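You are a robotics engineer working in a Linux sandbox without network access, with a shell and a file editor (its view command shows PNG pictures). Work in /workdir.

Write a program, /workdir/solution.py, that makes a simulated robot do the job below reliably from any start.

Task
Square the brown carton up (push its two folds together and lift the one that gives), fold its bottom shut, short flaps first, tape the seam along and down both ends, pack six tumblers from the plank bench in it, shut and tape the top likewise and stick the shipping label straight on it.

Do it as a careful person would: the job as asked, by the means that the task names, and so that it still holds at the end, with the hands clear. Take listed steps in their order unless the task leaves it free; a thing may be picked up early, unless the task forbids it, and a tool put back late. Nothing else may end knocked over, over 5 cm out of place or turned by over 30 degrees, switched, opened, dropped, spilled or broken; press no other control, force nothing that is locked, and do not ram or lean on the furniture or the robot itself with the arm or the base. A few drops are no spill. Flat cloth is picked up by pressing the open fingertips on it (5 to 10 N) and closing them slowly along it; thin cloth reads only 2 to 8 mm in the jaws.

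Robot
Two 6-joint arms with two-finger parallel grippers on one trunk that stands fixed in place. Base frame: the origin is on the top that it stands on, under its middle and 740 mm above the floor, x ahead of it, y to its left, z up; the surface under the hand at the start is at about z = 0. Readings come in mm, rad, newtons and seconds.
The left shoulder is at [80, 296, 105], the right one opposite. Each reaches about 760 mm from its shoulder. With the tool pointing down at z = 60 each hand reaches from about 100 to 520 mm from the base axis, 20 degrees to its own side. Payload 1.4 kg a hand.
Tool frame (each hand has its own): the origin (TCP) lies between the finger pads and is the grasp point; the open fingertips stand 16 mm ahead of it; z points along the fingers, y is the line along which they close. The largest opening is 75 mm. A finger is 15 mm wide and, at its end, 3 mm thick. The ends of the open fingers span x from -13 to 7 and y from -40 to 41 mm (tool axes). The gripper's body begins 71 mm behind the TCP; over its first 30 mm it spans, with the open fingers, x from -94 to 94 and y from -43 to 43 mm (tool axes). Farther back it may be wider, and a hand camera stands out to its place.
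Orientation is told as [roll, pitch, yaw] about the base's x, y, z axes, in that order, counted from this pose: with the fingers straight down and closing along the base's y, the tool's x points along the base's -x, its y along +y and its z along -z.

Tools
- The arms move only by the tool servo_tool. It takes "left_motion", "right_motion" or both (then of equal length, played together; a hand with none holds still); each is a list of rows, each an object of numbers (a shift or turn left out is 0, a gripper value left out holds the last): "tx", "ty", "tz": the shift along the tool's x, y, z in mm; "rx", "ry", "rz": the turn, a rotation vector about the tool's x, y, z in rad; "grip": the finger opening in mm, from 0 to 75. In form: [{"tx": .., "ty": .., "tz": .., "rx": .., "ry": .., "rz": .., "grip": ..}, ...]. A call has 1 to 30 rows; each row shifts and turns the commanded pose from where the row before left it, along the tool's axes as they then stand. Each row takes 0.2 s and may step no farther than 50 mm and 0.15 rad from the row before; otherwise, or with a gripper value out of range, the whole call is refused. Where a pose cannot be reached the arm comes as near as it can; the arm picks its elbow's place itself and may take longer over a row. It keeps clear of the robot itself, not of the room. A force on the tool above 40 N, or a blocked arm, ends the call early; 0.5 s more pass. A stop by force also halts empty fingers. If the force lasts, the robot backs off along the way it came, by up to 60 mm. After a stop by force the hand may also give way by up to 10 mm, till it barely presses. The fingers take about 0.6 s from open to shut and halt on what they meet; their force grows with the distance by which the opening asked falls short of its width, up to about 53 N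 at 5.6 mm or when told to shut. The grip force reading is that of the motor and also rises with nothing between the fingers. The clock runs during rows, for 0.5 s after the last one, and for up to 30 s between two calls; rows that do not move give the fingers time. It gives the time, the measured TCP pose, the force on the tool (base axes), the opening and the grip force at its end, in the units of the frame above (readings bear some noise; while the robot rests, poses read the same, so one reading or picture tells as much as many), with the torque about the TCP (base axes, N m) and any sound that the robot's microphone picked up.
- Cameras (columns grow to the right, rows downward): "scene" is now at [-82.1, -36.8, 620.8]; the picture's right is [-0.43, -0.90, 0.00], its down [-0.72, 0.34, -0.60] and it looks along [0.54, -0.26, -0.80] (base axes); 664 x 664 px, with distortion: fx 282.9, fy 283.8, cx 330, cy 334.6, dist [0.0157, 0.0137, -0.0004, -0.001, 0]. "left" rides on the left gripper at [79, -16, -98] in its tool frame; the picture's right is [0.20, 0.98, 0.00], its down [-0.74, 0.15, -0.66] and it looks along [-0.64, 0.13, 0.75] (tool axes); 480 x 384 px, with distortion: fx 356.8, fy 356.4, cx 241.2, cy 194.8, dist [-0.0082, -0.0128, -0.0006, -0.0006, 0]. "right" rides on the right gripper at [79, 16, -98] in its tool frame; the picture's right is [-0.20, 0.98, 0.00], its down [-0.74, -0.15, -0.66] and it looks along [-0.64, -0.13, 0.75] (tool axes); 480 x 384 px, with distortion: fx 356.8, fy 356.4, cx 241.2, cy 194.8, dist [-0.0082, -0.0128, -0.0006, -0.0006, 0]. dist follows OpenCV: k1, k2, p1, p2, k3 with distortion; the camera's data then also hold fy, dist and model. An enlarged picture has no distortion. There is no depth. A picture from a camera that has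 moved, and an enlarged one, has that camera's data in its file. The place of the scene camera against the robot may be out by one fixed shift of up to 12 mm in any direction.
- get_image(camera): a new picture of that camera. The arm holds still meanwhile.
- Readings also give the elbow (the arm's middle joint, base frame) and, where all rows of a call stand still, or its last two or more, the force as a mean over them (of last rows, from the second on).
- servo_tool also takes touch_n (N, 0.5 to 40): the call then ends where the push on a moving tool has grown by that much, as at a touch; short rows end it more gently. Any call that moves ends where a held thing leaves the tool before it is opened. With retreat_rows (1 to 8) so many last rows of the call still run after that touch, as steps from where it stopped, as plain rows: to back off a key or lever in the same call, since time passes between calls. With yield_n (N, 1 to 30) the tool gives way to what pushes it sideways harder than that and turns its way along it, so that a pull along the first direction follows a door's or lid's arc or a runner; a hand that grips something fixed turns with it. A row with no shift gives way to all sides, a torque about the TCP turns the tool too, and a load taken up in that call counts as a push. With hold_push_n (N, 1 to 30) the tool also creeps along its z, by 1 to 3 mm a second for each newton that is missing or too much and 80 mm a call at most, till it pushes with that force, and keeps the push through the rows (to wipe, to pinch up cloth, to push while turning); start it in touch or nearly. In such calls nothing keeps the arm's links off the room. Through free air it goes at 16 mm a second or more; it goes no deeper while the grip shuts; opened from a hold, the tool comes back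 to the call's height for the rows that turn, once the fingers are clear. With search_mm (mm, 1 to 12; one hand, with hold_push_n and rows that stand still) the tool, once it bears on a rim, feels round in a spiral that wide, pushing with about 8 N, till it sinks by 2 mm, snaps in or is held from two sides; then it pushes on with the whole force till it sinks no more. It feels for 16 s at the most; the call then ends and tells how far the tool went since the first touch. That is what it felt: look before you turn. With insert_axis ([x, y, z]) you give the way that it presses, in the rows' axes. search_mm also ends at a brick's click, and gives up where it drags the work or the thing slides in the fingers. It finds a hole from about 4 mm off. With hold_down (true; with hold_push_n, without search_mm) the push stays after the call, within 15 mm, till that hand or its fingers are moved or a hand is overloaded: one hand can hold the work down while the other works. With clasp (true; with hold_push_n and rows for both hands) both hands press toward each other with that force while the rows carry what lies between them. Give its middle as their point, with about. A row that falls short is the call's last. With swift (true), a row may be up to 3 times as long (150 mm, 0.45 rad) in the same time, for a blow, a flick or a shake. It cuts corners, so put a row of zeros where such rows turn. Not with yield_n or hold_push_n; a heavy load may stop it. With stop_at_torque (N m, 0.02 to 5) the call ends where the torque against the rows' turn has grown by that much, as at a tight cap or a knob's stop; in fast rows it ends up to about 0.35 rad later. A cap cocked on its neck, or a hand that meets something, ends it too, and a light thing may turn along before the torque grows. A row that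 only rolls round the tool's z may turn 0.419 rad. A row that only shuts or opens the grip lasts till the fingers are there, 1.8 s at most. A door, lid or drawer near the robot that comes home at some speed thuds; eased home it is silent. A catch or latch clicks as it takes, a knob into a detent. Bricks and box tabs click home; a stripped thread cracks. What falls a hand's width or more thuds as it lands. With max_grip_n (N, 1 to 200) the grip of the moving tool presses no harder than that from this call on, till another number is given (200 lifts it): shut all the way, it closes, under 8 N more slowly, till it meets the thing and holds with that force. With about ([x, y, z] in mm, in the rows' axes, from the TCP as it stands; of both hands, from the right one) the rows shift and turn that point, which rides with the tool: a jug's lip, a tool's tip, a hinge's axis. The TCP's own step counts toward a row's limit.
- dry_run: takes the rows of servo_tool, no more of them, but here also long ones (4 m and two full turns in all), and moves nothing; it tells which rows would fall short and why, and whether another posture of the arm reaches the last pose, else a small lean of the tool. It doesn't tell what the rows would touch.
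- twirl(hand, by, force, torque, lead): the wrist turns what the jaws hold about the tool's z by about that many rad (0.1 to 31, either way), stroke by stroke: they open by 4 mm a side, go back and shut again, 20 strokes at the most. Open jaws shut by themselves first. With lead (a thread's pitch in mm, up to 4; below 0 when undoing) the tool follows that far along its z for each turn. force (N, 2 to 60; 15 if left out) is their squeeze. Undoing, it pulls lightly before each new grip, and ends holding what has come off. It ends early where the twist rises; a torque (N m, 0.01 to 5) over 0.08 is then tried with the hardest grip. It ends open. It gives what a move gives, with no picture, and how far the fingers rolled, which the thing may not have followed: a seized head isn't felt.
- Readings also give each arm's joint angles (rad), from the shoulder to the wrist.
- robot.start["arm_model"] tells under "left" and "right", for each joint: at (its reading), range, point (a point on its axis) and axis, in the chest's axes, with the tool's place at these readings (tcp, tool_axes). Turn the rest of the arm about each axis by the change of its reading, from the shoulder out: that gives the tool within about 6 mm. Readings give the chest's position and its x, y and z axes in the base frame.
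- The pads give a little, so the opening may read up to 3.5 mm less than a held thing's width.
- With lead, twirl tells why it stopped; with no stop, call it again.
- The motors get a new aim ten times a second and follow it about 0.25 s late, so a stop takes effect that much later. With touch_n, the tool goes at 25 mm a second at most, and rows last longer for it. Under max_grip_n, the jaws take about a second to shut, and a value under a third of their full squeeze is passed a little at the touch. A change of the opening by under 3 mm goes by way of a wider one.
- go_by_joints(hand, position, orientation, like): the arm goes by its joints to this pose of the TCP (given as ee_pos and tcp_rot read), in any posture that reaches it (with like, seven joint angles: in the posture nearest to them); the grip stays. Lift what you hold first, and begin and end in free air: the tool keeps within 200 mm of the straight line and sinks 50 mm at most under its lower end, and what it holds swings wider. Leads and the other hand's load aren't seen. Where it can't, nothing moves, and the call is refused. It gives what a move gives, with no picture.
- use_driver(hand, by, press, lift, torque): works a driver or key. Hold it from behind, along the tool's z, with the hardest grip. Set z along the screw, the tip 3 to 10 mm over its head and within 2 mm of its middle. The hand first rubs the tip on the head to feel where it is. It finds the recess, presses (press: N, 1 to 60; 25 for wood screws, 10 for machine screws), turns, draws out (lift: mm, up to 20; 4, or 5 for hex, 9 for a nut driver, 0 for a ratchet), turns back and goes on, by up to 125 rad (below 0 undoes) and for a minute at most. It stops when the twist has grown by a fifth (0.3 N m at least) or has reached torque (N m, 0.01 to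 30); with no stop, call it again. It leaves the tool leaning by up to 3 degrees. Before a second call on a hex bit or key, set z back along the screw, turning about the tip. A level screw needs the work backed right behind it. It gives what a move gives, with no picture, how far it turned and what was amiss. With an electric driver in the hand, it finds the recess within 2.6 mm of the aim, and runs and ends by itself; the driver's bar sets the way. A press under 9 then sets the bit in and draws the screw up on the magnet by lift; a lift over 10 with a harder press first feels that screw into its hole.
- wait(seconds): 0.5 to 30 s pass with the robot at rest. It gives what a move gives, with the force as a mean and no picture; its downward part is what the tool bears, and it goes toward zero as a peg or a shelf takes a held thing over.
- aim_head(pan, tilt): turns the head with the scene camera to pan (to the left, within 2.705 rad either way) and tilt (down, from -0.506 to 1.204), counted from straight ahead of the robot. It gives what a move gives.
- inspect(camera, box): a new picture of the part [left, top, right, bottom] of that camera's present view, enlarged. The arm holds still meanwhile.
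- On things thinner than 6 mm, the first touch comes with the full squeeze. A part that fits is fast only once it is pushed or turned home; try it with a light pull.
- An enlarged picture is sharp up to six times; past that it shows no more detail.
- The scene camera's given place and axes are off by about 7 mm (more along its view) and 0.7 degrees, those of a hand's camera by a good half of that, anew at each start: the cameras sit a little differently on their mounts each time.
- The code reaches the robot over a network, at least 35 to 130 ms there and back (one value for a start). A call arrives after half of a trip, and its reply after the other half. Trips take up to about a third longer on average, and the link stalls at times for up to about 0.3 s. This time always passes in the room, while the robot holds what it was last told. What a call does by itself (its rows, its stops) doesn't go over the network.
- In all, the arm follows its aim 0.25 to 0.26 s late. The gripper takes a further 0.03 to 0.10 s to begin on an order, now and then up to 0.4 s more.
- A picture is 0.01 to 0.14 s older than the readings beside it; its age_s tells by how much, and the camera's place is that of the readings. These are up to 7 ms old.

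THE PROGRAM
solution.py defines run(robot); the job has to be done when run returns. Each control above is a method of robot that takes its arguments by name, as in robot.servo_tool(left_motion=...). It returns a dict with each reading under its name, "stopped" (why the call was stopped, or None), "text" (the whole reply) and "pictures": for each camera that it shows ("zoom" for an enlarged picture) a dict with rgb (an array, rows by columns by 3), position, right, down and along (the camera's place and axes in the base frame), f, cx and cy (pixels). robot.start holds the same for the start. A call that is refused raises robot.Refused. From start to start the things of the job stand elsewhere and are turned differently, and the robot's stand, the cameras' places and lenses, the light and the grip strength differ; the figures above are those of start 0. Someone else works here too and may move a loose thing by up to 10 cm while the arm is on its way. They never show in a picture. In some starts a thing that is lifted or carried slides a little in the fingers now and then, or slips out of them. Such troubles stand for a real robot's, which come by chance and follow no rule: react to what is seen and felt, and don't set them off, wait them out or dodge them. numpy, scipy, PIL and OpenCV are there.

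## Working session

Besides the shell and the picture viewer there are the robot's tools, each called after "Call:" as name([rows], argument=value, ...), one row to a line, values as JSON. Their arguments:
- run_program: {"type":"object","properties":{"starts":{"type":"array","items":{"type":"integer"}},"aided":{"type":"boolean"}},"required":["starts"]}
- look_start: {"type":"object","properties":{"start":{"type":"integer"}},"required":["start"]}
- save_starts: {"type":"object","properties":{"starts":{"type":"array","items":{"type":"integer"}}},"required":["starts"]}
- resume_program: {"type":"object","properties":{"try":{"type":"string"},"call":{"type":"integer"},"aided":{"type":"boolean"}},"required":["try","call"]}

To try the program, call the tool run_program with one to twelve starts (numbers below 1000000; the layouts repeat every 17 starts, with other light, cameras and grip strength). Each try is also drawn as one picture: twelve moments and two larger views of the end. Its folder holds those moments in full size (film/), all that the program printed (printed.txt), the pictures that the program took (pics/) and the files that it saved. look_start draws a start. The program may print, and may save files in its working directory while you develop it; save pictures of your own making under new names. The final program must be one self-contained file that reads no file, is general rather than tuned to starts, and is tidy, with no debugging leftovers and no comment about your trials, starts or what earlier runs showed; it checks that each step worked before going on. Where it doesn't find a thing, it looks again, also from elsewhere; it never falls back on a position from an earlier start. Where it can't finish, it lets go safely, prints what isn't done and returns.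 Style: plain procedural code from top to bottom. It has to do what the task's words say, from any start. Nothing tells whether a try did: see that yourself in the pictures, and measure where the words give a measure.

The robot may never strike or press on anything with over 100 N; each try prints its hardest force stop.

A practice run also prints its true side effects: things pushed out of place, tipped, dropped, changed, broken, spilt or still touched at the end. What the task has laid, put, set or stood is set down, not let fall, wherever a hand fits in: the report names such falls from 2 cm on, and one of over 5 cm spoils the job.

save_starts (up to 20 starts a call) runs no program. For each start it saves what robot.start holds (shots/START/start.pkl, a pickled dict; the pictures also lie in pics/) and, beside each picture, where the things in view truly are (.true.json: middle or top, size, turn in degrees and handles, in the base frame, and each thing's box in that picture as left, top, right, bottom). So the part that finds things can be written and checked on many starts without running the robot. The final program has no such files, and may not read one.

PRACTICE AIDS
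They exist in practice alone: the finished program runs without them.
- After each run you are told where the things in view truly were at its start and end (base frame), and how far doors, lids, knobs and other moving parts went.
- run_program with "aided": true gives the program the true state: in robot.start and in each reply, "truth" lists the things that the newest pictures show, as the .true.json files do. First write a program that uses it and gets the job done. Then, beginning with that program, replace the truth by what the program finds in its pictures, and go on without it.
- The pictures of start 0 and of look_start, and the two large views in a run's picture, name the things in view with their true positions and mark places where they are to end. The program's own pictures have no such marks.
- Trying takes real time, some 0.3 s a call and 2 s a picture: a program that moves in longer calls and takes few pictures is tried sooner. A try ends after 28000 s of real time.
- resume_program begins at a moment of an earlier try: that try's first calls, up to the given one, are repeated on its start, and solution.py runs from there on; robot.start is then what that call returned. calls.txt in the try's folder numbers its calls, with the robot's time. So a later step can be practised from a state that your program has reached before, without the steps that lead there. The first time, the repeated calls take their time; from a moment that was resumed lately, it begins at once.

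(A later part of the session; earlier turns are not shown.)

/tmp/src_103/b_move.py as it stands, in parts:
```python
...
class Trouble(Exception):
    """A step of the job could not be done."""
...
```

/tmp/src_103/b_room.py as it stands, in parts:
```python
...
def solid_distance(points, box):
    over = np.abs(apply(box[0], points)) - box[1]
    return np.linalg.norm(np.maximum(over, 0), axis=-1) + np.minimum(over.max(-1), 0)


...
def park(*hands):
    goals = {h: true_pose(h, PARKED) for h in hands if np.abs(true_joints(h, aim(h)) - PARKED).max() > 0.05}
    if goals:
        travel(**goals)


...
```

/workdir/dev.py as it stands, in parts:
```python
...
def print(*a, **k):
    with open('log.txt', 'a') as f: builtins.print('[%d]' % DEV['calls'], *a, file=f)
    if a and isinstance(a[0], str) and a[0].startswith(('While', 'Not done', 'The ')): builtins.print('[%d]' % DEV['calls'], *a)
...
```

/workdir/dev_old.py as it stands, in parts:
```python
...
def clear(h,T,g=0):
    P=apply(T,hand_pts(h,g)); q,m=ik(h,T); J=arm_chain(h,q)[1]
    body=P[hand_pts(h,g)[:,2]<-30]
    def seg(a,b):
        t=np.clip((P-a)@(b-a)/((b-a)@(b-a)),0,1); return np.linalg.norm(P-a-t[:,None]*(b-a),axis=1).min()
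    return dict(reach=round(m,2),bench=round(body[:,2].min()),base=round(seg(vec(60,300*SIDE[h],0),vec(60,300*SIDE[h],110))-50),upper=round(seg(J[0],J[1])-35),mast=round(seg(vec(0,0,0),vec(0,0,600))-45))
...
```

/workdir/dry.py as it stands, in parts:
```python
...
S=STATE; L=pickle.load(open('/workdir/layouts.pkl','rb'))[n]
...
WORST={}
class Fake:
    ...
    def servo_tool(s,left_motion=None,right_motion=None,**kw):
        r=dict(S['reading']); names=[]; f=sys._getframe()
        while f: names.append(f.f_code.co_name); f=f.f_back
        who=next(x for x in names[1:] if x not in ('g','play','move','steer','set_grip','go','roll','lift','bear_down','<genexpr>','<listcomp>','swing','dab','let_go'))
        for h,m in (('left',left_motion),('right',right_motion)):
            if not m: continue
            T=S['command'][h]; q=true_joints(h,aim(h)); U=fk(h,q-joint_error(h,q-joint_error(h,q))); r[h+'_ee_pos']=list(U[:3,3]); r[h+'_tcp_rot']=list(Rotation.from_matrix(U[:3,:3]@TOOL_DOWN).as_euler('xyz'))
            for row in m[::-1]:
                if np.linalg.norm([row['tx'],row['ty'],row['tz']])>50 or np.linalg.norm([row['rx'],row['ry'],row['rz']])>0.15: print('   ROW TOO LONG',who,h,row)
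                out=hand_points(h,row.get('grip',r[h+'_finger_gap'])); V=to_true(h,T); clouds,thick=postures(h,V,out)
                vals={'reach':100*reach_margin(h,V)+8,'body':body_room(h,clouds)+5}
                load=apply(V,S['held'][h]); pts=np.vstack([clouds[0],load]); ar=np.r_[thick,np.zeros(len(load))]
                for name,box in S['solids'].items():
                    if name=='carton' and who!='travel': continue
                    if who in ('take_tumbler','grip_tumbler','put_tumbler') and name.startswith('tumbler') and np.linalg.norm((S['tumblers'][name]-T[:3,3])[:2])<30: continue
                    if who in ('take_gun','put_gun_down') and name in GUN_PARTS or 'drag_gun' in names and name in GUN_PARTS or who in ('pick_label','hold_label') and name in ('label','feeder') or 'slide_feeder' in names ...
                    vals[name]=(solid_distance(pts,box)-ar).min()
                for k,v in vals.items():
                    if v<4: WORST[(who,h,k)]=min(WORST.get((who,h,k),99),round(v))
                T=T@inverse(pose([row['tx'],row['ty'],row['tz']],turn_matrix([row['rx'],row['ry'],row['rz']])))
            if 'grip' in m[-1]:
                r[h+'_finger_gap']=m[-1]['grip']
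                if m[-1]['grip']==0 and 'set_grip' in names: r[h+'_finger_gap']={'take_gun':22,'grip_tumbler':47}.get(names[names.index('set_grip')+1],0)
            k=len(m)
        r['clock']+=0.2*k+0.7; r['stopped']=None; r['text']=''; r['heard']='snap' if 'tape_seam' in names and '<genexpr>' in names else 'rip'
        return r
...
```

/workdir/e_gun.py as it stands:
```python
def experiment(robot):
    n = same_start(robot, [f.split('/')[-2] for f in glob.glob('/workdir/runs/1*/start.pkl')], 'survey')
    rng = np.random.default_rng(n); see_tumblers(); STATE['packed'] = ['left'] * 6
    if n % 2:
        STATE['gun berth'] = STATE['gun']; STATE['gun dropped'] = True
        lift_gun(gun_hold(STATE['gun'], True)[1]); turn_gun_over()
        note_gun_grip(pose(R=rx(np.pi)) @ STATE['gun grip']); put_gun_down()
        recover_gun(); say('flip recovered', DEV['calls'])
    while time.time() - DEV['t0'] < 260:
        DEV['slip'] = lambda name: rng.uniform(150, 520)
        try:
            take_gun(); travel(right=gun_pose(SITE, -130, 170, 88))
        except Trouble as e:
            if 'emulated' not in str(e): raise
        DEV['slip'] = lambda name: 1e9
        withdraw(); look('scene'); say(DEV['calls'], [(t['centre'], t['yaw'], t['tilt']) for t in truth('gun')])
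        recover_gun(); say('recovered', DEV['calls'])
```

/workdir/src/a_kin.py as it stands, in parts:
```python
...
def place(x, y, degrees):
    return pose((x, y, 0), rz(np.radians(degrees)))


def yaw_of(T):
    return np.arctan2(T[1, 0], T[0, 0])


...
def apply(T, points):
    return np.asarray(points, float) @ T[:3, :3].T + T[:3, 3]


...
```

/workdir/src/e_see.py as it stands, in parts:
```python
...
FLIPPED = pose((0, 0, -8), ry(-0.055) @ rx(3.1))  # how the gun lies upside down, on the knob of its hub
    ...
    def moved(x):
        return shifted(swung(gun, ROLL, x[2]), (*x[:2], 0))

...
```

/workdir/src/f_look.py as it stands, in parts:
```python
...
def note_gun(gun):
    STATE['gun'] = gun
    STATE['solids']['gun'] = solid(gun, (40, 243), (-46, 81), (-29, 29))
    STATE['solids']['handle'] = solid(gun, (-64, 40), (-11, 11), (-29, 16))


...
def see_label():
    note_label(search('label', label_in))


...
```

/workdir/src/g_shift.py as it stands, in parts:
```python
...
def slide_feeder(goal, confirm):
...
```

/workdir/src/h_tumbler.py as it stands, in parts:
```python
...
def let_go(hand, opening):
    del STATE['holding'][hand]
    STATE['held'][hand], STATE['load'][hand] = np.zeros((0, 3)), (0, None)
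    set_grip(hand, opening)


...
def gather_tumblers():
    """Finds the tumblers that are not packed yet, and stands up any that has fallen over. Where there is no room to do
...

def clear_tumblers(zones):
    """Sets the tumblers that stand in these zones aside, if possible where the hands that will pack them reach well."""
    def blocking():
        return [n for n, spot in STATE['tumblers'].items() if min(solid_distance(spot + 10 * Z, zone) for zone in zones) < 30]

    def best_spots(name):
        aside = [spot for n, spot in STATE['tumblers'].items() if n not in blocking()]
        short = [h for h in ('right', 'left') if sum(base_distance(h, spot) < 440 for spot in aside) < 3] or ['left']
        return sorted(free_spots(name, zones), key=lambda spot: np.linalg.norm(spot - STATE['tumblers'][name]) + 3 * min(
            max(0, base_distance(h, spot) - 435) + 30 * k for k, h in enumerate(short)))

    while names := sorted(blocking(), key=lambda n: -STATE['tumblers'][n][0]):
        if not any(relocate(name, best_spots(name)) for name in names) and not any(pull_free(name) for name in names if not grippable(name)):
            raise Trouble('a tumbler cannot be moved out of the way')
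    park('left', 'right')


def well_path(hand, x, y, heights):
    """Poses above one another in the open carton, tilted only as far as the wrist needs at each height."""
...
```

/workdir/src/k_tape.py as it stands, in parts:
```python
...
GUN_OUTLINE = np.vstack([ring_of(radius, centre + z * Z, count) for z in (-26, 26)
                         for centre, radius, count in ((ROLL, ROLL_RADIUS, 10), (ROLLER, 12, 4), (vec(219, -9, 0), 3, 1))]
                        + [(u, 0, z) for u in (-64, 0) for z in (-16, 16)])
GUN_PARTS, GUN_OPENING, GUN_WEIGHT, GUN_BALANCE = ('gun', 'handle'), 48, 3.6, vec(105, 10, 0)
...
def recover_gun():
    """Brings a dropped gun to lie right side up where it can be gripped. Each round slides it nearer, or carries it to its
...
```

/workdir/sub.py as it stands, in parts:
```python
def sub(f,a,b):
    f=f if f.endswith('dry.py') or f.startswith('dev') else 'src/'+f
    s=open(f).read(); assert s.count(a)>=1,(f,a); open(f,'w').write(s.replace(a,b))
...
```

```bash
cd /workdir && sed -i "s/'take_gun'/'lift_gun'/g" dry.py && cat >> dry.py <<'E'
    if step.__name__==os.environ.get('DROP'):
        for k in range(int(os.environ.get('DROPS',4))):
            for p in GUN_PARTS: S['solids'].pop(p,None)
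            while True:
                G=place(rng.uniform(330,620),rng.uniform(-560,-100),rng.uniform(-30,180))@(FLIPPED if rng.random()<.6 else np.eye(4))
                if min(solid_distance(apply(G,GUN_OUTLINE),b).min() for b in S['solids'].values())>3: break
            note_gun(G); S['gun dropped']=True; WORST.clear(); t=time.time(); print('DROP',G[:2,3].round(),round(np.degrees(yaw_of(G))),round(G[2,2]))
            try: recover_gun(); print('  -> ok',round(time.time()-t),WORST)
            except Trouble as e:
                print('  -> FAIL',e,round(time.time()-t))
                for h in list(S['holding']): let_go(h,40)
        break
E
DROP=tape_bottom HIDE='^(carry|palm|   |drag [0-9]|gun goal|gun from|clasp|label|long|route|== [msf])' ./dd 202 207
```

```text
##### 202
berth 12.9 [40.  0.]
relocate left 0 [400. 200.]
relocate left 0 [360. 300.]
relocate right 0 [ 380. -280.]
relocate left 0 [220. 360.]
relocate right 0 [ 420. -360.]
relocate right 0 [ 380. -440.]
slide feeder 12.9
turn by flap 43.5 right
== tape_bottom cpu 2 sim 150 
DROP [ 353. -456.] 109 1
relocate right 0 [ 400. -260.]
relocate right 0 [ 380. -160.]
  -> ok 0 {('grip_tumbler', 'right', 'handle'): 3}
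DROP [ 371. -300.] 88 -1
relocate right 0 [ 420. -480.]
relocate right 0 [ 260. -340.]
  -> FAIL a tumbler cannot be moved out of the way 1
DROP [ 367. -514.] 144 -1
relocate right 0 [ 420. -380.]
pull free right [ 260. -340.    0.] [40.  0.  0.]
relocate right 0 [ 360. -300.]
recover gun True 25 [ 1.  -0.2]
recover gun True 25 [-0.9  0.4]
  -> ok 2 {('pull_free', 'right', 'tumbler 0'): -13, ('grip_tumbler', 'right', 'gun'): 2}
DROP [ 339. -264.] 144 -1
relocate right 0 [ 440. -420.]
relocate right 0 [ 280. -340.]
relocate right 0 [ 180. -340.]
recover gun True 25 [ 1.  -0.2]
recover gun True 25 [-0.9  0.4]
  -> ok 1 {('grip_tumbler', 'right', 'handle'): -10}
##### 207
solution.py:2353: RuntimeWarning: divide by zero encountered in scalar divide
  shift *= min(1, length / np.linalg.norm(shift))
relocate right 0 [ 460. -180.]
relocate right 0 [ 420. -100.]
relocate right 0 [400.   0.]
relocate right 0.3 [380. 100.]
relocate right 0.3 [500. -60.]
relocate left 0.5 [460. 140.]
turn by flap 37.1 right
drag gun edge_drag [-31.   0.  26.] [-97.  86.   0.] [ 529. -735.] 45.0
drag gun tip_drag [12. -6. 26.] [-123.  102.    0.] [ 407. -633.] 45.0
== tape_bottom cpu 2 sim 151 roll_on_top.r.body=-2
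DROP [ 411. -457.] 168 -1
recover gun True 25 [ 1.  -0.2]
recover gun True 25 [-0.9  0.4]
  -> ok 1 {}
DROP [ 536. -111.] 17 -1
relocate right 0.3 [ 420. -340.]
relocate right 0 [ 300. -340.]
relocate right 0 [ 380. -420.]
recover gun True 25 [-0.9  0.4]
  -> ok 1 {('lift_gun', 'right', 'wall'): -16, ('travel', 'right', 'wall'): -7}
DROP [ 568. -207.] 147 -1
relocate left 0.3 [460.  40.]
recover gun True -7 [ 0.9 -0.4]
  -> FAIL the dropped tape gun cannot be taken up again 2
DROP [ 376. -213.] 57 1
recover gun False 10 [-0.9  0.5]
  -> ok 0 {}
```

```bash
cd /workdir && python3 - <<'E'
from sub import sub, cut
sub('k_tape.py',"shift *= min(1, length / np.linalg.norm(shift))","shift *= length / max(length, np.linalg.norm(shift))")
sub('h_tumbler.py','''if possible where the hands that will pack them reach well."""''','''if possible where the hands that will pack them reach well.
    Tells whether all could be moved."""''')
sub('h_tumbler.py',"""            raise Trouble('a tumbler cannot be moved out of the way')
    park('left', 'right')
""","""            break
    park('left', 'right')
    return not names
""")
sub('z_job.py',"""    clear_tumblers(zones)
    if berth is not label:
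        slide_feeder(berth, confirm_label)
        see_label()
    gather_tumblers()
    clear_tumblers(zones)
""","""    cleared = clear_tumblers(zones)
    if cleared and berth is not label:
        slide_feeder(berth, confirm_label)
        see_label()
    gather_tumblers()
    if not (cleared and clear_tumblers(zones)):
        raise Trouble('a tumbler cannot be moved out of the way')
""")
E
python3 build.py e_gun.py
```

```text
(no output)
```

Call:
run_program(starts=[154,155,162,163,128,138,146,120,121,129], aided=true)

```text
start 154: the program ran to its end; ended at 54 s after 51 calls; force stops 0; side effects: none; picture: runs/104_start154/film.png
truly, at the start (base frame, mm): tumbler middle [195.0, 112.0, 29.0], turned -94.0 degrees; brown carton inside top [70.0, -47.0, 74.0], turned -88.0 degrees; tumbler middle [309.0, 158.0, 29.0], turned -108.0 degrees; tumbler middle [353.0, -70.0, 29.0], turned 85.0 degrees; tumbler middle [124.0, 98.0, 29.0], turned -89.0 degrees; tumbler middle [308.0, 283.0, 29.0], turned -96.0 degrees; tumbler middle [228.0, 220.0, 29.0], turned -58.0 degrees; shipping label middle [432.0, 66.0, 75.0], turned -114.0 degrees; red tape gun middle [258.0, -422.0, 29.0], turned 5.0 degrees; carton leaflet middle [606.0, -262.0, 133.0], turned -86.0 degrees; brown carton back top flap middle [196.0, -183.0, 11.0], turned to 0.0 degrees (shut 90.0, open 0.0); label feeder middle [462.0, 52.0, 38.0], turned -114.0 degrees; brown carton back wall middle [115.0, -186.0, 11.0], turned to 178.0 degrees (shut 90.0, open 0.0); brown carton front top flap middle [191.0, -43.0, 2.0], turned to 0.0 degrees (shut 90.0, open 0.0); brown carton left top flap middle [186.0, -13.0, 8.0], turned to 0.0 degrees (shut 90.0, open 0.0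); brown carton back bottom flap middle [33.0, -189.0, 11.0], turned to 0.0 degrees (shut 90.0, open 0.0)
truly, at the end (base frame, mm): tumbler middle [195.0, 112.0, 29.0], turned -94.0 degrees; brown carton inside top [70.0, -47.0, 74.0], turned -88.0 degrees; tumbler middle [309.0, 158.0, 29.0], turned -108.0 degrees; tumbler middle [353.0, -70.0, 29.0], turned 85.0 degrees; tumbler middle [124.0, 98.0, 29.0], turned -89.0 degrees; tumbler middle [308.0, 283.0, 29.0], turned -96.0 degrees; tumbler middle [228.0, 220.0, 29.0], turned -58.0 degrees; shipping label middle [432.0, 66.0, 75.0], turned -114.0 degrees
truly, parts that move: brown carton back top flap turns from 90 (shut) to 0 (open) degrees: 0 at the start, 0 to 0 on the way, 0 at the end; brown carton back wall turns from 90 (shut) to 0 (open) degrees: 178 at the start, 178 to 178 on the way, 178 at the end; brown carton front top flap turns from 90 (shut) to 0 (open) degrees: 0 at the start, 0 to 0 on the way, 0 at the end; brown carton left top flap turns from 90 (shut) to 0 (open) degrees: 0 at the start, 0 to 0 on the way, 0 at the end; brown carton back bottom flap turns from 90 (shut) to 0 (open) degrees: 0 at the start, 0 to 0 on the way, 0 at the end; brown carton front bottom flap turns from 90 (shut) to 0 (open) degrees: 0 at the start, 0 to 0 on the way, 0 at the end; brown carton right top flap turns from 90 (shut) to 0 (open) degrees: -0 at the start, -0 to -0 on the way, -0 at the end; brown carton right wall turns from 90 (shut) to 0 (open) degrees: 2 at the start, 2 to 2 on the way, 2 at the end
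29 []
ine 3228, in run
    experiment(robot)
    ~~~~~~~~~~^^^^^^^
  File "solution.py", line 3272, in experiment
    recover_gun(); say('recovered', DEV['calls'])
    ~~~~~~~~~~~^^
  File "solution.py", line 2507, in recover_gun
    see_gun()
    ~~~~~~~^^
  File "solution.py", line 1434, in see_gun
    note_gun(search('tape gun', gun_in))
             ~~~~~~^^^^^^^^^^^^^^^^^^^^
  File "solution.py", line 1339, in search
    raise Trouble('%s not found' % what)
<run_path>.Trouble: tape gun not found

calls 51 clock 49 real 93

start 155: the program ran to its end; ended at 73 s after 54 calls; force stops 0; side effects: tape gun on the floor; picture: runs/104_start155/film.png
truly, at the start (base frame, mm): brown carton middle [183.0, -150.0, 2.0], turned -86.0 degrees; tumbler middle [269.0, 6.0, 29.0], turned -106.0 degrees; brown carton inside top [144.0, -153.0, 74.0], turned -86.0 degrees; tumbler middle [337.0, 95.0, 29.0], turned -98.0 degrees; tumbler middle [184.0, 84.0, 29.0], turned -82.0 degrees; tumbler middle [309.0, 208.0, 29.0], turned -109.0 degrees; tumbler middle [212.0, 179.0, 29.0], turned -66.0 degrees; tumbler middle [186.0, 9.0, 29.0], turned -96.0 degrees; shipping label middle [384.0, -43.0, 75.0], turned -92.0 degrees; brown carton back top flap middle [275.0, -283.0, 11.0], turned to 0.0 degrees (shut 90.0, open 0.0); carton leaflet middle [591.0, -367.0, 133.0], turned -81.0 degrees; brown carton back wall middle [194.0, -289.0, 11.0], turned to 178.0 degrees (shut 90.0, open 0.0); brown carton front top flap middle [264.0, -143.0, 2.0], turned to 0.0 degrees (shut 90.0, open 0.0); brown carton left top flap middle [258.0, -114.0, 8.0], turned to 0.0 degrees (shut 90.0, open 0.0); label feeder middle [417.0, -45.0, 38.0], turned -92.0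 degrees; red tape gun middle [173.0, -487.0, 29.0], turned 15.0 degrees
truly, at the end (base frame, mm): brown carton middle [183.0, -150.0, 2.0], turned -86.0 degrees; tumbler middle [269.0, 6.0, 29.0], turned -106.0 degrees; brown carton inside top [144.0, -153.0, 74.0], turned -86.0 degrees; tumbler middle [337.0, 95.0, 29.0], turned -98.0 degrees; tumbler middle [184.0, 84.0, 29.0], turned -82.0 degrees; tumbler middle [309.0, 208.0, 29.0], turned -109.0 degrees; tumbler middle [212.0, 179.0, 29.0], turned -66.0 degrees; tumbler middle [186.0, 9.0, 29.0], turned -96.0 degrees; shipping label middle [384.0, -43.0, 75.0], turned -92.0 degrees
truly, parts that move: brown carton back top flap turns from 90 (shut) to 0 (open) degrees: 0 at the start, 0 to 0 on the way, 0 at the end; brown carton back wall turns from 90 (shut) to 0 (open) degrees: 178 at the start, 178 to 178 on the way, 178 at the end; brown carton front top flap turns from 90 (shut) to 0 (open) degrees: 0 at the start, 0 to 0 on the way, 0 at the end; brown carton left top flap turns from 90 (shut) to 0 (open) degrees: 0 at the start, 0 to 0 on the way, 0 at the end; brown carton back bottom flap turns from 90 (shut) to 0 (open) degrees: 0 at the start, 0 to 0 on the way, 0 at the end; brown carton front bottom flap turns from 90 (shut) to 0 (open) degrees: 0 at the start, 0 to 0 on the way, 0 at the end; brown carton left bottom flap turns from 90 (shut) to 0 (open) degrees: 0 at the start, 0 to 0 on the way, 0 at the end; brown carton left wall turns from 90 (shut) to 0 (open) degrees: 2 at the start, 2 to 2 on the way, 2 at the end
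228, in run
    experiment(robot)
    ~~~~~~~~~~^^^^^^^
  File "solution.py", line 3263, in experiment
    recover_gun(); say('flip recovered', DEV['calls'])
    ~~~~~~~~~~~^^
  File "solution.py", line 2507, in recover_gun
    see_gun()
    ~~~~~~~^^
  File "solution.py", line 1434, in see_gun
    note_gun(search('tape gun', gun_in))
             ~~~~~~^^^^^^^^^^^^^^^^^^^^
  File "solution.py", line 1339, in search
    raise Trouble('%s not found' % what)
<run_path>.Trouble: tape gun not found

calls 54 clock 68 real 95

start 162: the program ran to its end; ended at 112 s after 91 calls; force stops 0; side effects: none; picture: runs/104_start162/film.png
truly, at the start (base frame, mm): tumbler middle [189.0, 83.0, 29.0], turned -100.0 degrees; brown carton inside top [94.0, -78.0, 74.0], turned -91.0 degrees; tumbler middle [343.0, -130.0, 29.0], turned -110.0 degrees; tumbler middle [199.0, 161.0, 29.0], turned -60.0 degrees; tumbler middle [369.0, 267.0, 29.0], turned -89.0 degrees; tumbler middle [278.0, 168.0, 29.0], turned -63.0 degrees; tumbler middle [208.0, 301.0, 29.0], turned -79.0 degrees; shipping label middle [312.0, 22.0, 75.0], turned -81.0 degrees; carton leaflet middle [588.0, -196.0, 133.0], turned -88.0 degrees; brown carton back top flap middle [213.0, -220.0, 11.0], turned to 0.0 degrees (shut 90.0, open 0.0); red tape gun middle [194.0, -430.0, 29.0], turned 0.0 degrees; label feeder middle [344.0, 26.0, 38.0], turned -81.0 degrees; brown carton back wall middle [132.0, -219.0, 11.0], turned to 178.0 degrees (shut 90.0, open 0.0); brown carton front top flap middle [215.0, -80.0, 2.0], turned to 0.0 degrees (shut 90.0, open 0.0); brown carton left top flap middle [212.0, -50.0, 8.0], turned to 0.0 degrees (shut 90.0, open 0.0); brown carton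 back bottom flap middle [51.0, -218.0, 11.0], turned to 0.0 degrees (shut 90.0, open 0.0)
truly, at the end (base frame, mm): tumbler middle [189.0, 83.0, 29.0], turned -100.0 degrees; brown carton inside top [94.0, -78.0, 74.0], turned -91.0 degrees; tumbler middle [286.0, -153.0, 23.0], turned 1.0 degrees; tumbler middle [199.0, 161.0, 29.0], turned -60.0 degrees; tumbler middle [369.0, 267.0, 29.0], turned -89.0 degrees; tumbler middle [278.0, 168.0, 29.0], turned -63.0 degrees; tumbler middle [208.0, 301.0, 29.0], turned -79.0 degrees; shipping label middle [312.0, 22.0, 75.0], turned -81.0 degrees
truly, parts that move: brown carton back top flap turns from 90 (shut) to 0 (open) degrees: 0 at the start, 0 to 0.3 on the way, 0.3 at the end; brown carton back wall turns from 90 (shut) to 0 (open) degrees: 178 at the start, 178 to 178 on the way, 178 at the end; brown carton front top flap turns from 90 (shut) to 0 (open) degrees: 0 at the start, 0 to 0 on the way, 0 at the end; brown carton left top flap turns from 90 (shut) to 0 (open) degrees: 0 at the start, 0 to 0 on the way, 0 at the end; brown carton back bottom flap turns from 90 (shut) to 0 (open) degrees: 0 at the start, 0 to 0 on the way, 0 at the end; brown carton left wall turns from 90 (shut) to 0 (open) degrees: 2 at the start, 2 to 2 on the way, 2 at the end; brown carton front bottom flap turns from 90 (shut) to 0 (open) degrees: 0 at the start, 0 to 0 on the way, 0 at the end; brown carton right wall turns from 90 (shut) to 0 (open) degrees: 2 at the start, 2 to 2 on the way, 2 at the end
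35 []
recovered 37
52 []
recovered 54
69 []
ine 3228, in run
    experiment(robot)
    ~~~~~~~~~~^^^^^^^
  File "solution.py", line 3272, in experiment
    recover_gun(); say('recovered', DEV['calls'])
    ~~~~~~~~~~~^^
  File "solution.py", line 2507, in recover_gun
    see_gun()
    ~~~~~~~^^
  File "solution.py", line 1434, in see_gun
    note_gun(search('tape gun', gun_in))
             ~~~~~~^^^^^^^^^^^^^^^^^^^^
  File "solution.py", line 1339, in search
    raise Trouble('%s not found' % what)
<run_path>.Trouble: tape gun not found

calls 91 clock 107 real 152

start 163: the program ran to its end; ended at 59 s after 41 calls; force stops 0; side effects: none; picture: runs/104_start163/film.png
truly, at the start (base frame, mm): tumbler middle [333.0, 63.0, 29.0], turned -112.0 degrees; brown carton inside top [109.0, -148.0, 74.0], turned -82.0 degrees; tumbler middle [193.0, 18.0, 29.0], turned -90.0 degrees; tumbler middle [302.0, -44.0, 29.0], turned -83.0 degrees; tumbler middle [275.0, 144.0, 29.0], turned -120.0 degrees; tumbler middle [163.0, 197.0, 29.0], turned -97.0 degrees; tumbler middle [152.0, 91.0, 29.0], turned -106.0 degrees; shipping label middle [297.0, -167.0, 75.0], turned -84.0 degrees; label feeder middle [330.0, -163.0, 38.0], turned -84.0 degrees; brown carton back top flap middle [248.0, -269.0, 11.0], turned to 0.0 degrees (shut 90.0, open 0.0); carton leaflet middle [616.0, -335.0, 133.0], turned -90.0 degrees; brown carton back wall middle [168.0, -280.0, 11.0], turned to 178.0 degrees (shut 90.0, open 0.0); brown carton front top flap middle [228.0, -130.0, 2.0], turned to 0.0 degrees (shut 90.0, open 0.0); red tape gun middle [219.0, -500.0, 29.0], turned -8.0 degrees; brown carton left top flap middle [220.0, -101.0, 8.0], turned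 to 0.0 degrees (shut 90.0, open 0.0); brown carton back bottom flap middle [87.0, -292.0, 11.0], turned to 0.0 degrees (shut 90.0, open 0.0)
truly, at the end (base frame, mm): tumbler middle [333.0, 63.0, 29.0], turned -112.0 degrees; brown carton inside top [109.0, -148.0, 74.0], turned -82.0 degrees; tumbler middle [193.0, 18.0, 29.0], turned -90.0 degrees; tumbler middle [302.0, -44.0, 29.0], turned -83.0 degrees; tumbler middle [275.0, 144.0, 29.0], turned -120.0 degrees; tumbler middle [163.0, 197.0, 29.0], turned -97.0 degrees; tumbler middle [152.0, 91.0, 29.0], turned -106.0 degrees; shipping label middle [297.0, -167.0, 75.0], turned -84.0 degrees; red tape gun middle [209.0, -539.0, 27.0], turned -9.0 degrees; brown carton back bottom flap middle [87.0, -292.0, 11.0], turned to 0.0 degrees (shut 90.0, open 0.0); brown carton back wall middle [168.0, -280.0, 11.0], turned to 178.0 degrees (shut 90.0, open 0.0); brown carton back top flap middle [248.0, -269.0, 11.0], turned to 0.0 degrees (shut 90.0, open 0.0); brown carton front bottom flap middle [67.0, -154.0, 2.0], turned to 0.0 degrees (shut 90.0, open 0.0); brown carton left bottom flap middle [67.0, -123.0, 8.0], turned to 0.0 degrees (shut 90.0, open 0.0); brown carton front top flap middle [228.0, -130.0, 2.0], turned to 0.0 degrees (shut 90.0, open 0.0); label feeder middle [330.0, -163.0, 38.0], turned -84.0 degrees
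truly, parts that move: brown carton back top flap turns from 90 (shut) to 0 (open) degrees: 0 at the start, 0 to 0 on the way, 0 at the end; brown carton back wall turns from 90 (shut) to 0 (open) degrees: 178 at the start, 178 to 178 on the way, 178 at the end; brown carton front top flap turns from 90 (shut) to 0 (open) degrees: 0 at the start, 0 to 0 on the way, 0 at the end; brown carton left top flap turns from 90 (shut) to 0 (open) degrees: 0 at the start, 0 to 0 on the way, 0 at the end; brown carton back bottom flap turns from 90 (shut) to 0 (open) degrees: 0 at the start, 0 to 0 on the way, 0 at the end; brown carton front bottom flap turns from 90 (shut) to 0 (open) degrees: 0 at the start, 0 to 0 on the way, 0 at the end; brown carton left bottom flap turns from 90 (shut) to 0 (open) degrees: 0 at the start, 0 to 0 on the way, 0 at the end; brown carton right wall turns from 90 (shut) to 0 (open) degrees: 2 at the start, 2 to 2 on the way, 2 at the end
le "solution.py", line 3228, in run
    experiment(robot)
    ~~~~~~~~~~^^^^^^^
  File "solution.py", line 3263, in experiment
    recover_gun(); say('flip recovered', DEV['calls'])
    ~~~~~~~~~~~^^
  File "solution.py", line 2521, in recover_gun
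    lift_gun(grip)
    ~~~~~~~~^^^^^^
  File "solution.py", line 2419, in lift_gun
    gun = confirm_gun()
  File "solution.py", line 2280, in confirm_gun
    raise Trouble('the tape gun has been moved')
<run_path>.Trouble: the tape gun has been moved

calls 41 clock 59 real 73

start 128: the program ran to its end; ended at 66 s after 57 calls; force stops 0; side effects: tape gun on the floor; picture: runs/104_start128/film.png
truly, at the start (base frame, mm): tumbler middle [189.0, 83.0, 29.0], turned -100.0 degrees; brown carton inside top [94.0, -78.0, 74.0], turned -91.0 degrees; tumbler middle [343.0, -130.0, 29.0], turned -110.0 degrees; tumbler middle [199.0, 161.0, 29.0], turned -60.0 degrees; tumbler middle [369.0, 267.0, 29.0], turned -89.0 degrees; tumbler middle [278.0, 168.0, 29.0], turned -63.0 degrees; tumbler middle [208.0, 301.0, 29.0], turned -79.0 degrees; shipping label middle [312.0, 22.0, 75.0], turned -81.0 degrees; carton leaflet middle [588.0, -196.0, 133.0], turned -88.0 degrees; brown carton back top flap middle [213.0, -220.0, 11.0], turned to 0.0 degrees (shut 90.0, open 0.0); red tape gun middle [194.0, -430.0, 29.0], turned 0.0 degrees; label feeder middle [344.0, 26.0, 38.0], turned -81.0 degrees; brown carton back wall middle [132.0, -219.0, 11.0], turned to 178.0 degrees (shut 90.0, open 0.0); brown carton front top flap middle [215.0, -80.0, 2.0], turned to 0.0 degrees (shut 90.0, open 0.0); brown carton left top flap middle [212.0, -50.0, 8.0], turned to 0.0 degrees (shut 90.0, open 0.0); brown carton back bottom flap middle [51.0, -218.0, 11.0], turned to 0.0 degrees (shut 90.0, open 0.0)
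truly, at the end (base frame, mm): tumbler middle [189.0, 83.0, 29.0], turned -100.0 degrees; brown carton inside top [94.0, -78.0, 74.0], turned -91.0 degrees; tumbler middle [343.0, -130.0, 29.0], turned -110.0 degrees; tumbler middle [199.0, 161.0, 29.0], turned -60.0 degrees; tumbler middle [369.0, 267.0, 29.0], turned -89.0 degrees; tumbler middle [278.0, 168.0, 29.0], turned -63.0 degrees; tumbler middle [208.0, 301.0, 29.0], turned -79.0 degrees; shipping label middle [312.0, 22.0, 75.0], turned -81.0 degrees
truly, parts that move: brown carton back top flap turns from 90 (shut) to 0 (open) degrees: 0 at the start, 0 to 0 on the way, 0 at the end; brown carton back wall turns from 90 (shut) to 0 (open) degrees: 178 at the start, 178 to 178 on the way, 178 at the end; brown carton front top flap turns from 90 (shut) to 0 (open) degrees: 0 at the start, 0 to 0 on the way, 0 at the end; brown carton left top flap turns from 90 (shut) to 0 (open) degrees: 0 at the start, 0 to 0 on the way, 0 at the end; brown carton back bottom flap turns from 90 (shut) to 0 (open) degrees: 0 at the start, 0 to 0 on the way, 0 at the end; brown carton left wall turns from 90 (shut) to 0 (open) degrees: 2 at the start, 2 to 2 on the way, 2 at the end; brown carton front bottom flap turns from 90 (shut) to 0 (open) degrees: 0 at the start, 0 to 0 on the way, 0 at the end; brown carton right wall turns from 90 (shut) to 0 (open) degrees: 2 at the start, 2 to 2 on the way, 2 at the end
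35 []
ine 3228, in run
    experiment(robot)
    ~~~~~~~~~~^^^^^^^
  File "solution.py", line 3272, in experiment
    recover_gun(); say('recovered', DEV['calls'])
    ~~~~~~~~~~~^^
  File "solution.py", line 2507, in recover_gun
    see_gun()
    ~~~~~~~^^
  File "solution.py", line 1434, in see_gun
    note_gun(search('tape gun', gun_in))
             ~~~~~~^^^^^^^^^^^^^^^^^^^^
  File "solution.py", line 1339, in search
    raise Trouble('%s not found' % what)
<run_path>.Trouble: tape gun not found

calls 57 clock 61 real 108

start 138: the program ran to its end; ended at 65 s after 45 calls; force stops 0; side effects: none; picture: runs/104_start138/film.png
truly, at the start (base frame, mm): tumbler middle [269.0, 6.0, 29.0], turned -106.0 degrees; brown carton inside top [144.0, -153.0, 74.0], turned -86.0 degrees; tumbler middle [337.0, 95.0, 29.0], turned -98.0 degrees; tumbler middle [184.0, 84.0, 29.0], turned -82.0 degrees; tumbler middle [309.0, 208.0, 29.0], turned -109.0 degrees; tumbler middle [212.0, 179.0, 29.0], turned -66.0 degrees; tumbler middle [186.0, 9.0, 29.0], turned -96.0 degrees; shipping label middle [384.0, -43.0, 75.0], turned -92.0 degrees; brown carton back top flap middle [275.0, -283.0, 11.0], turned to 0.0 degrees (shut 90.0, open 0.0); carton leaflet middle [591.0, -367.0, 133.0], turned -81.0 degrees; brown carton back wall middle [194.0, -289.0, 11.0], turned to 178.0 degrees (shut 90.0, open 0.0); brown carton front top flap middle [264.0, -143.0, 2.0], turned to 0.0 degrees (shut 90.0, open 0.0); brown carton left top flap middle [258.0, -114.0, 8.0], turned to 0.0 degrees (shut 90.0, open 0.0); label feeder middle [417.0, -45.0, 38.0], turned -92.0 degrees; red tape gun middle [173.0, -487.0, 29.0], turned 15.0 degrees; brown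 carton left wall middle [181.0, -120.0, 8.0], turned to 2.0 degrees (shut 90.0, open 0.0)
truly, at the end (base frame, mm): tumbler middle [269.0, 10.0, 29.0], turned -106.0 degrees; brown carton inside top [141.0, -140.0, 74.0], turned -77.0 degrees; tumbler middle [337.0, 95.0, 29.0], turned -98.0 degrees; tumbler middle [184.0, 84.0, 29.0], turned -82.0 degrees; tumbler middle [309.0, 208.0, 29.0], turned -109.0 degrees; tumbler middle [212.0, 179.0, 29.0], turned -66.0 degrees; tumbler middle [186.0, 9.0, 29.0], turned -96.0 degrees; shipping label middle [384.0, -43.0, 75.0], turned -92.0 degrees; red tape gun middle [181.0, -519.0, 27.0], turned 16.0 degrees; brown carton right bottom flap middle [141.0, -314.0, 4.0], turned to 0.4 degrees (shut 90.0, open 0.0); brown carton back bottom flap middle [130.0, -285.0, 11.0], turned to -0.0 degrees (shut 90.0, open 0.0); brown carton right wall middle [216.0, -297.0, 4.0], turned to 2.0 degrees (shut 90.0, open 0.0); brown carton back wall middle [210.0, -268.0, 11.0], turned to 178.0 degrees (shut 90.0, open 0.0); brown carton right top flap middle [292.0, -280.0, 4.0], turned to 0.4 degrees (shut 90.0, open 0.0); brown carton back top flap middle [289.0, -250.0, 11.0], turned to -0.1 degrees (shut 90.0, open 0.0); brown carton front bottom flap middle [100.0, -149.0, 2.0], turned to -0.0 degrees (shut 90.0, open 0.0)
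truly, parts that move: brown carton back top flap turns from 90 (shut) to 0 (open) degrees: 0 at the start, -0.1 to 0 on the way, -0.1 at the end; brown carton back wall turns from 90 (shut) to 0 (open) degrees: 178 at the start, 178 to 178 on the way, 178 at the end; brown carton front top flap turns from 90 (shut) to 0 (open) degrees: 0 at the start, 0 to 0.1 on the way, 0.1 at the end; brown carton left top flap turns from 90 (shut) to 0 (open) degrees: 0 at the start, 0 to 0.3 on the way, 0.3 at the end; brown carton left wall turns from 90 (shut) to 0 (open) degrees: 2 at the start, 2 to 2 on the way, 2 at the end; brown carton back bottom flap turns from 90 (shut) to 0 (open) degrees: 0 at the start, 0 to 0 on the way, -0 at the end; brown carton front bottom flap turns from 90 (shut) to 0 (open) degrees: 0 at the start, 0 to 0 on the way, -0 at the end; brown carton left bottom flap turns from 90 (shut) to 0 (open) degrees: 0 at the start, 0 to 0.1 on the way, 0.1 at the end
20 []

  File "solution.py", line 3228, in run
    experiment(robot)
    ~~~~~~~~~~^^^^^^^
  File "solution.py", line 3272, in experiment
    recover_gun(); say('recovered', DEV['calls'])
    ~~~~~~~~~~~^^
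  File "solution.py", line 2521, in recover_gun
    lift_gun(grip)
    ~~~~~~~~^^^^^^
  File "solution.py", line 2419, in lift_gun
    gun = confirm_gun()
  File "solution.py", line 2280, in confirm_gun
    raise Trouble('the tape gun has been moved')
<run_path>.Trouble: the tape gun has been moved

calls 45 clock 65 real 86

start 146: the program ran to its end; ended at 49 s after 35 calls; force stops 0; side effects: none; picture: runs/104_start146/film.png
truly, at the start (base frame, mm): tumbler middle [333.0, 63.0, 29.0], turned -112.0 degrees; brown carton inside top [109.0, -148.0, 74.0], turned -82.0 degrees; tumbler middle [193.0, 18.0, 29.0], turned -90.0 degrees; tumbler middle [302.0, -44.0, 29.0], turned -83.0 degrees; tumbler middle [275.0, 144.0, 29.0], turned -120.0 degrees; tumbler middle [163.0, 197.0, 29.0], turned -97.0 degrees; tumbler middle [152.0, 91.0, 29.0], turned -106.0 degrees; shipping label middle [297.0, -167.0, 75.0], turned -84.0 degrees; label feeder middle [330.0, -163.0, 38.0], turned -84.0 degrees; brown carton back top flap middle [248.0, -269.0, 11.0], turned to 0.0 degrees (shut 90.0, open 0.0); carton leaflet middle [616.0, -335.0, 133.0], turned -90.0 degrees; brown carton back wall middle [168.0, -280.0, 11.0], turned to 178.0 degrees (shut 90.0, open 0.0); brown carton front top flap middle [228.0, -130.0, 2.0], turned to 0.0 degrees (shut 90.0, open 0.0); red tape gun middle [219.0, -500.0, 29.0], turned -8.0 degrees; brown carton left top flap middle [220.0, -101.0, 8.0], turned to 0.0 degrees (shut 90.0, open 0.0); brown carton back bottom flap middle [87.0, -292.0, 11.0], turned to 0.0 degrees (shut 90.0, open 0.0)
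truly, at the end (base frame, mm): tumbler middle [333.0, 63.0, 29.0], turned -112.0 degrees; brown carton inside top [109.0, -148.0, 74.0], turned -82.0 degrees; tumbler middle [193.0, 18.0, 29.0], turned -90.0 degrees; tumbler middle [302.0, -44.0, 29.0], turned -83.0 degrees; tumbler middle [275.0, 144.0, 29.0], turned -120.0 degrees; tumbler middle [163.0, 197.0, 29.0], turned -97.0 degrees; tumbler middle [152.0, 91.0, 29.0], turned -106.0 degrees; shipping label middle [297.0, -167.0, 75.0], turned -84.0 degrees; red tape gun middle [414.0, -411.0, 49.0], turned 75.0 degrees; carton leaflet middle [616.0, -335.0, 133.0], turned -90.0 degrees; brown carton back top flap middle [248.0, -269.0, 11.0], turned to 0.0 degrees (shut 90.0, open 0.0); brown carton back wall middle [168.0, -280.0, 11.0], turned to 178.0 degrees (shut 90.0, open 0.0); label feeder middle [330.0, -163.0, 38.0], turned -84.0 degrees; brown carton back bottom flap middle [87.0, -292.0, 11.0], turned to 0.0 degrees (shut 90.0, open 0.0); brown carton front top flap middle [228.0, -130.0, 2.0], turned to 0.0 degrees (shut 90.0, open 0.0)
truly, parts that move: brown carton back top flap turns from 90 (shut) to 0 (open) degrees: 0 at the start, 0 to 0 on the way, 0 at the end; brown carton back wall turns from 90 (shut) to 0 (open) degrees: 178 at the start, 178 to 178 on the way, 178 at the end; brown carton front top flap turns from 90 (shut) to 0 (open) degrees: 0 at the start, 0 to 0 on the way, 0 at the end; brown carton left top flap turns from 90 (shut) to 0 (open) degrees: 0 at the start, 0 to 0 on the way, 0 at the end; brown carton back bottom flap turns from 90 (shut) to 0 (open) degrees: 0 at the start, 0 to 0 on the way, 0 at the end; brown carton front bottom flap turns from 90 (shut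) to 0 (open) degrees: 0 at the start, 0 to 0 on the way, 0 at the end; brown carton left bottom flap turns from 90 (shut) to 0 (open) degrees: 0 at the start, 0 to 0 on the way, 0 at the end; brown carton right bottom flap turns from 90 (shut) to 0 (open) degrees: -0 at the start, -0 to -0 on the way, -0 at the end
23 []

  File "solution.py", line 3228, in run
    experiment(robot)
    ~~~~~~~~~~^^^^^^^
  File "solution.py", line 3272, in experiment
    recover_gun(); say('recovered', DEV['calls'])
    ~~~~~~~~~~~^^
  File "solution.py", line 2521, in recover_gun
    lift_gun(grip)
    ~~~~~~~~^^^^^^
  File "solution.py", line 2419, in lift_gun
    gun = confirm_gun()
  File "solution.py", line 2280, in confirm_gun
    raise Trouble('the tape gun has been moved')
<run_path>.Trouble: the tape gun has been moved

calls 35 clock 49 real 72

start 120: the program ran to its end; ended at 271 s after 186 calls; force stops 0; side effects: none; picture: runs/104_start120/film.png
truly, at the start (base frame, mm): tumbler middle [195.0, 112.0, 29.0], turned -94.0 degrees; brown carton inside top [70.0, -47.0, 74.0], turned -88.0 degrees; tumbler middle [309.0, 158.0, 29.0], turned -108.0 degrees; tumbler middle [353.0, -70.0, 29.0], turned 85.0 degrees; tumbler middle [124.0, 98.0, 29.0], turned -89.0 degrees; tumbler middle [308.0, 283.0, 29.0], turned -96.0 degrees; tumbler middle [228.0, 220.0, 29.0], turned -58.0 degrees; shipping label middle [432.0, 66.0, 75.0], turned -114.0 degrees; red tape gun middle [258.0, -422.0, 29.0], turned 5.0 degrees; carton leaflet middle [606.0, -262.0, 133.0], turned -86.0 degrees; brown carton back top flap middle [196.0, -183.0, 11.0], turned to 0.0 degrees (shut 90.0, open 0.0); label feeder middle [462.0, 52.0, 38.0], turned -114.0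 degrees; brown carton back wall middle [115.0, -186.0, 11.0], turned to 178.0 degrees (shut 90.0, open 0.0); brown carton front top flap middle [191.0, -43.0, 2.0], turned to 0.0 degrees (shut 90.0, open 0.0); brown carton left top flap middle [186.0, -13.0, 8.0], turned to 0.0 degrees (shut 90.0, open 0.0); brown carton back bottom flap middle [33.0, -189.0, 11.0], turned to 0.0 degrees (shut 90.0, open 0.0)
truly, at the end (base frame, mm): tumbler middle [195.0, 112.0, 29.0], turned -94.0 degrees; brown carton inside top [54.0, -42.0, 74.0], turned -94.0 degrees; tumbler middle [309.0, 158.0, 29.0], turned -108.0 degrees; tumbler middle [357.0, -35.0, 29.0], turned 78.0 degrees; tumbler middle [124.0, 98.0, 29.0], turned -89.0 degrees; tumbler middle [308.0, 283.0, 29.0], turned -96.0 degrees; tumbler middle [228.0, 220.0, 29.0], turned -58.0 degrees; shipping label middle [432.0, 66.0, 75.0], turned -114.0 degrees
truly, parts that move: brown carton back top flap turns from 90 (shut) to 0 (open) degrees: 0 at the start, 0 to 0.7 on the way, 0.7 at the end; brown carton back wall turns from 90 (shut) to 0 (open) degrees: 178 at the start, 178 to 178 on the way, 178 at the end; brown carton front top flap turns from 90 (shut) to 0 (open) degrees: 0 at the start, 0 to 0.1 on the way, 0.1 at the end; brown carton left top flap turns from 90 (shut) to 0 (open) degrees: 0 at the start, 0 to 0 on the way, 0 at the end; brown carton back bottom flap turns from 90 (shut) to 0 (open) degrees: 0 at the start, 0 to 0 on the way, 0 at the end; brown carton front bottom flap turns from 90 (shut) to 0 (open) degrees: 0 at the start, 0 to 0.1 on the way, 0.1 at the end; brown carton right wall turns from 90 (shut) to 0 (open) degrees: 2 at the start, 2 to 2 on the way, 2 at the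 end; brown carton left wall turns from 90 (shut) to 0 (open) degrees: 2 at the start, 2 to 2 on the way, 2 at the end
29 []
recovered 82
98 []
recovered 100
115 []
recovered 117
133 []
recovered 186
calls 186 clock 270 real 310

start 121: the program ran to its end; ended at 78 s after 55 calls; force stops 0; side effects: tape gun on the floor; picture: runs/104_start121/film.png
truly, at the start (base frame, mm): tumbler middle [269.0, 6.0, 29.0], turned -106.0 degrees; brown carton inside top [144.0, -153.0, 74.0], turned -86.0 degrees; tumbler middle [337.0, 95.0, 29.0], turned -98.0 degrees; tumbler middle [184.0, 84.0, 29.0], turned -82.0 degrees; tumbler middle [309.0, 208.0, 29.0], turned -109.0 degrees; tumbler middle [212.0, 179.0, 29.0], turned -66.0 degrees; tumbler middle [186.0, 9.0, 29.0], turned -96.0 degrees; shipping label middle [384.0, -43.0, 75.0], turned -92.0 degrees; brown carton back top flap middle [275.0, -283.0, 11.0], turned to 0.0 degrees (shut 90.0, open 0.0); carton leaflet middle [591.0, -367.0, 133.0], turned -81.0 degrees; brown carton back wall middle [194.0, -289.0, 11.0], turned to 178.0 degrees (shut 90.0, open 0.0); brown carton front top flap middle [264.0, -143.0, 2.0], turned to 0.0 degrees (shut 90.0, open 0.0); brown carton left top flap middle [258.0, -114.0, 8.0], turned to 0.0 degrees (shut 90.0, open 0.0); label feeder middle [417.0, -45.0, 38.0], turned -92.0 degrees; red tape gun middle [173.0, -487.0, 29.0], turned 15.0 degrees; brown carton left wall middle [181.0, -120.0, 8.0], turned to 2.0 degrees (shut 90.0, open 0.0)
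truly, at the end (base frame, mm): tumbler middle [269.0, 6.0, 29.0], turned -106.0 degrees; brown carton inside top [144.0, -153.0, 74.0], turned -86.0 degrees; tumbler middle [337.0, 95.0, 29.0], turned -98.0 degrees; tumbler middle [184.0, 84.0, 29.0], turned -82.0 degrees; tumbler middle [309.0, 208.0, 29.0], turned -109.0 degrees; tumbler middle [212.0, 179.0, 29.0], turned -66.0 degrees; tumbler middle [186.0, 9.0, 29.0], turned -96.0 degrees; shipping label middle [384.0, -43.0, 75.0], turned -92.0 degrees
truly, parts that move: brown carton back top flap turns from 90 (shut) to 0 (open) degrees: 0 at the start, 0 to 0 on the way, 0 at the end; brown carton back wall turns from 90 (shut) to 0 (open) degrees: 178 at the start, 178 to 178 on the way, 178 at the end; brown carton front top flap turns from 90 (shut) to 0 (open) degrees: 0 at the start, 0 to 0 on the way, 0 at the end; brown carton left top flap turns from 90 (shut) to 0 (open) degrees: 0 at the start, 0 to 0 on the way, 0 at the end; brown carton left wall turns from 90 (shut) to 0 (open) degrees: 2 at the start, 2 to 2 on the way, 2 at the end; brown carton back bottom flap turns from 90 (shut) to 0 (open) degrees: 0 at the start, 0 to 0 on the way, 0 at the end; brown carton front bottom flap turns from 90 (shut) to 0 (open) degrees: 0 at the start, 0 to 0 on the way, 0 at the end; brown carton left bottom flap turns from 90 (shut) to 0 (open) degrees: 0 at the start, 0 to 0 on the way, 0 at the end
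228, in run
    experiment(robot)
    ~~~~~~~~~~^^^^^^^
  File "solution.py", line 3263, in experiment
    recover_gun(); say('flip recovered', DEV['calls'])
    ~~~~~~~~~~~^^
  File "solution.py", line 2507, in recover_gun
    see_gun()
    ~~~~~~~^^
  File "solution.py", line 1434, in see_gun
    note_gun(search('tape gun', gun_in))
             ~~~~~~^^^^^^^^^^^^^^^^^^^^
  File "solution.py", line 1339, in search
    raise Trouble('%s not found' % what)
<run_path>.Trouble: tape gun not found

calls 55 clock 73 real 107

start 129: the program ran to its end; ended at 60 s after 41 calls; force stops 0; side effects: none; picture: runs/104_start129/film.png
truly, at the start (base frame, mm): brown carton middle [148.0, -142.0, 2.0], turned -82.0 degrees; tumbler middle [333.0, 63.0, 29.0], turned -112.0 degrees; brown carton inside top [109.0, -148.0, 74.0], turned -82.0 degrees; tumbler middle [193.0, 18.0, 29.0], turned -90.0 degrees; tumbler middle [302.0, -44.0, 29.0], turned -83.0 degrees; tumbler middle [275.0, 144.0, 29.0], turned -120.0 degrees; tumbler middle [163.0, 197.0, 29.0], turned -97.0 degrees; tumbler middle [152.0, 91.0, 29.0], turned -106.0 degrees; shipping label middle [297.0, -167.0, 75.0], turned -84.0 degrees; label feeder middle [330.0, -163.0, 38.0], turned -84.0 degrees; brown carton back top flap middle [248.0, -269.0, 11.0], turned to 0.0 degrees (shut 90.0, open 0.0); carton leaflet middle [616.0, -335.0, 133.0], turned -90.0 degrees; brown carton back wall middle [168.0, -280.0, 11.0], turned to 178.0 degrees (shut 90.0, open 0.0); brown carton front top flap middle [228.0, -130.0, 2.0], turned to 0.0 degrees (shut 90.0, open 0.0); red tape gun middle [219.0, -500.0, 29.0], turned -8.0 degrees; brown carton left top flap middle [220.0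, -101.0, 8.0], turned to 0.0 degrees (shut 90.0, open 0.0)
truly, at the end (base frame, mm): brown carton middle [148.0, -142.0, 2.0], turned -82.0 degrees; tumbler middle [333.0, 63.0, 29.0], turned -112.0 degrees; brown carton inside top [109.0, -148.0, 74.0], turned -82.0 degrees; tumbler middle [193.0, 18.0, 29.0], turned -90.0 degrees; tumbler middle [302.0, -44.0, 29.0], turned -83.0 degrees; tumbler middle [275.0, 144.0, 29.0], turned -120.0 degrees; tumbler middle [163.0, 197.0, 29.0], turned -97.0 degrees; tumbler middle [152.0, 91.0, 29.0], turned -106.0 degrees; shipping label middle [297.0, -167.0, 75.0], turned -84.0 degrees; red tape gun middle [211.0, -541.0, 27.0], turned -9.0 degrees; brown carton back bottom flap middle [87.0, -292.0, 11.0], turned to 0.0 degrees (shut 90.0, open 0.0); brown carton back wall middle [168.0, -280.0, 11.0], turned to 178.0 degrees (shut 90.0, open 0.0); brown carton back top flap middle [248.0, -269.0, 11.0], turned to 0.0 degrees (shut 90.0, open 0.0); brown carton front bottom flap middle [67.0, -154.0, 2.0], turned to 0.0 degrees (shut 90.0, open 0.0); brown carton left bottom flap middle [67.0, -123.0, 8.0], turned to 0.0 degrees (shut 90.0, open 0.0); brown carton front top flap middle [228.0, -130.0, 2.0], turned to 0.0 degrees (shut 90.0, open 0.0)
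truly, parts that move: brown carton back top flap turns from 90 (shut) to 0 (open) degrees: 0 at the start, 0 to 0 on the way, 0 at the end; brown carton back wall turns from 90 (shut) to 0 (open) degrees: 178 at the start, 178 to 178 on the way, 178 at the end; brown carton front top flap turns from 90 (shut) to 0 (open) degrees: 0 at the start, 0 to 0 on the way, 0 at the end; brown carton left top flap turns from 90 (shut) to 0 (open) degrees: 0 at the start, 0 to 0 on the way, 0 at the end; brown carton back bottom flap turns from 90 (shut) to 0 (open) degrees: 0 at the start, 0 to 0 on the way, 0 at the end; brown carton front bottom flap turns from 90 (shut) to 0 (open) degrees: 0 at the start, 0 to 0 on the way, 0 at the end; brown carton left bottom flap turns from 90 (shut) to 0 (open) degrees: 0 at the start, 0 to 0 on the way, 0 at the end; brown carton right wall turns from 90 (shut) to 0 (open) degrees: 2 at the start, 2 to 2 on the way, 2 at the end
le "solution.py", line 3228, in run
    experiment(robot)
    ~~~~~~~~~~^^^^^^^
  File "solution.py", line 3263, in experiment
    recover_gun(); say('flip recovered', DEV['calls'])
    ~~~~~~~~~~~^^
  File "solution.py", line 2521, in recover_gun
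    lift_gun(grip)
    ~~~~~~~~^^^^^^
  File "solution.py", line 2419, in lift_gun
    gun = confirm_gun()
  File "solution.py", line 2280, in confirm_gun
    raise Trouble('the tape gun has been moved')
<run_path>.Trouble: the tape gun has been moved

calls 41 clock 60 real 80
```

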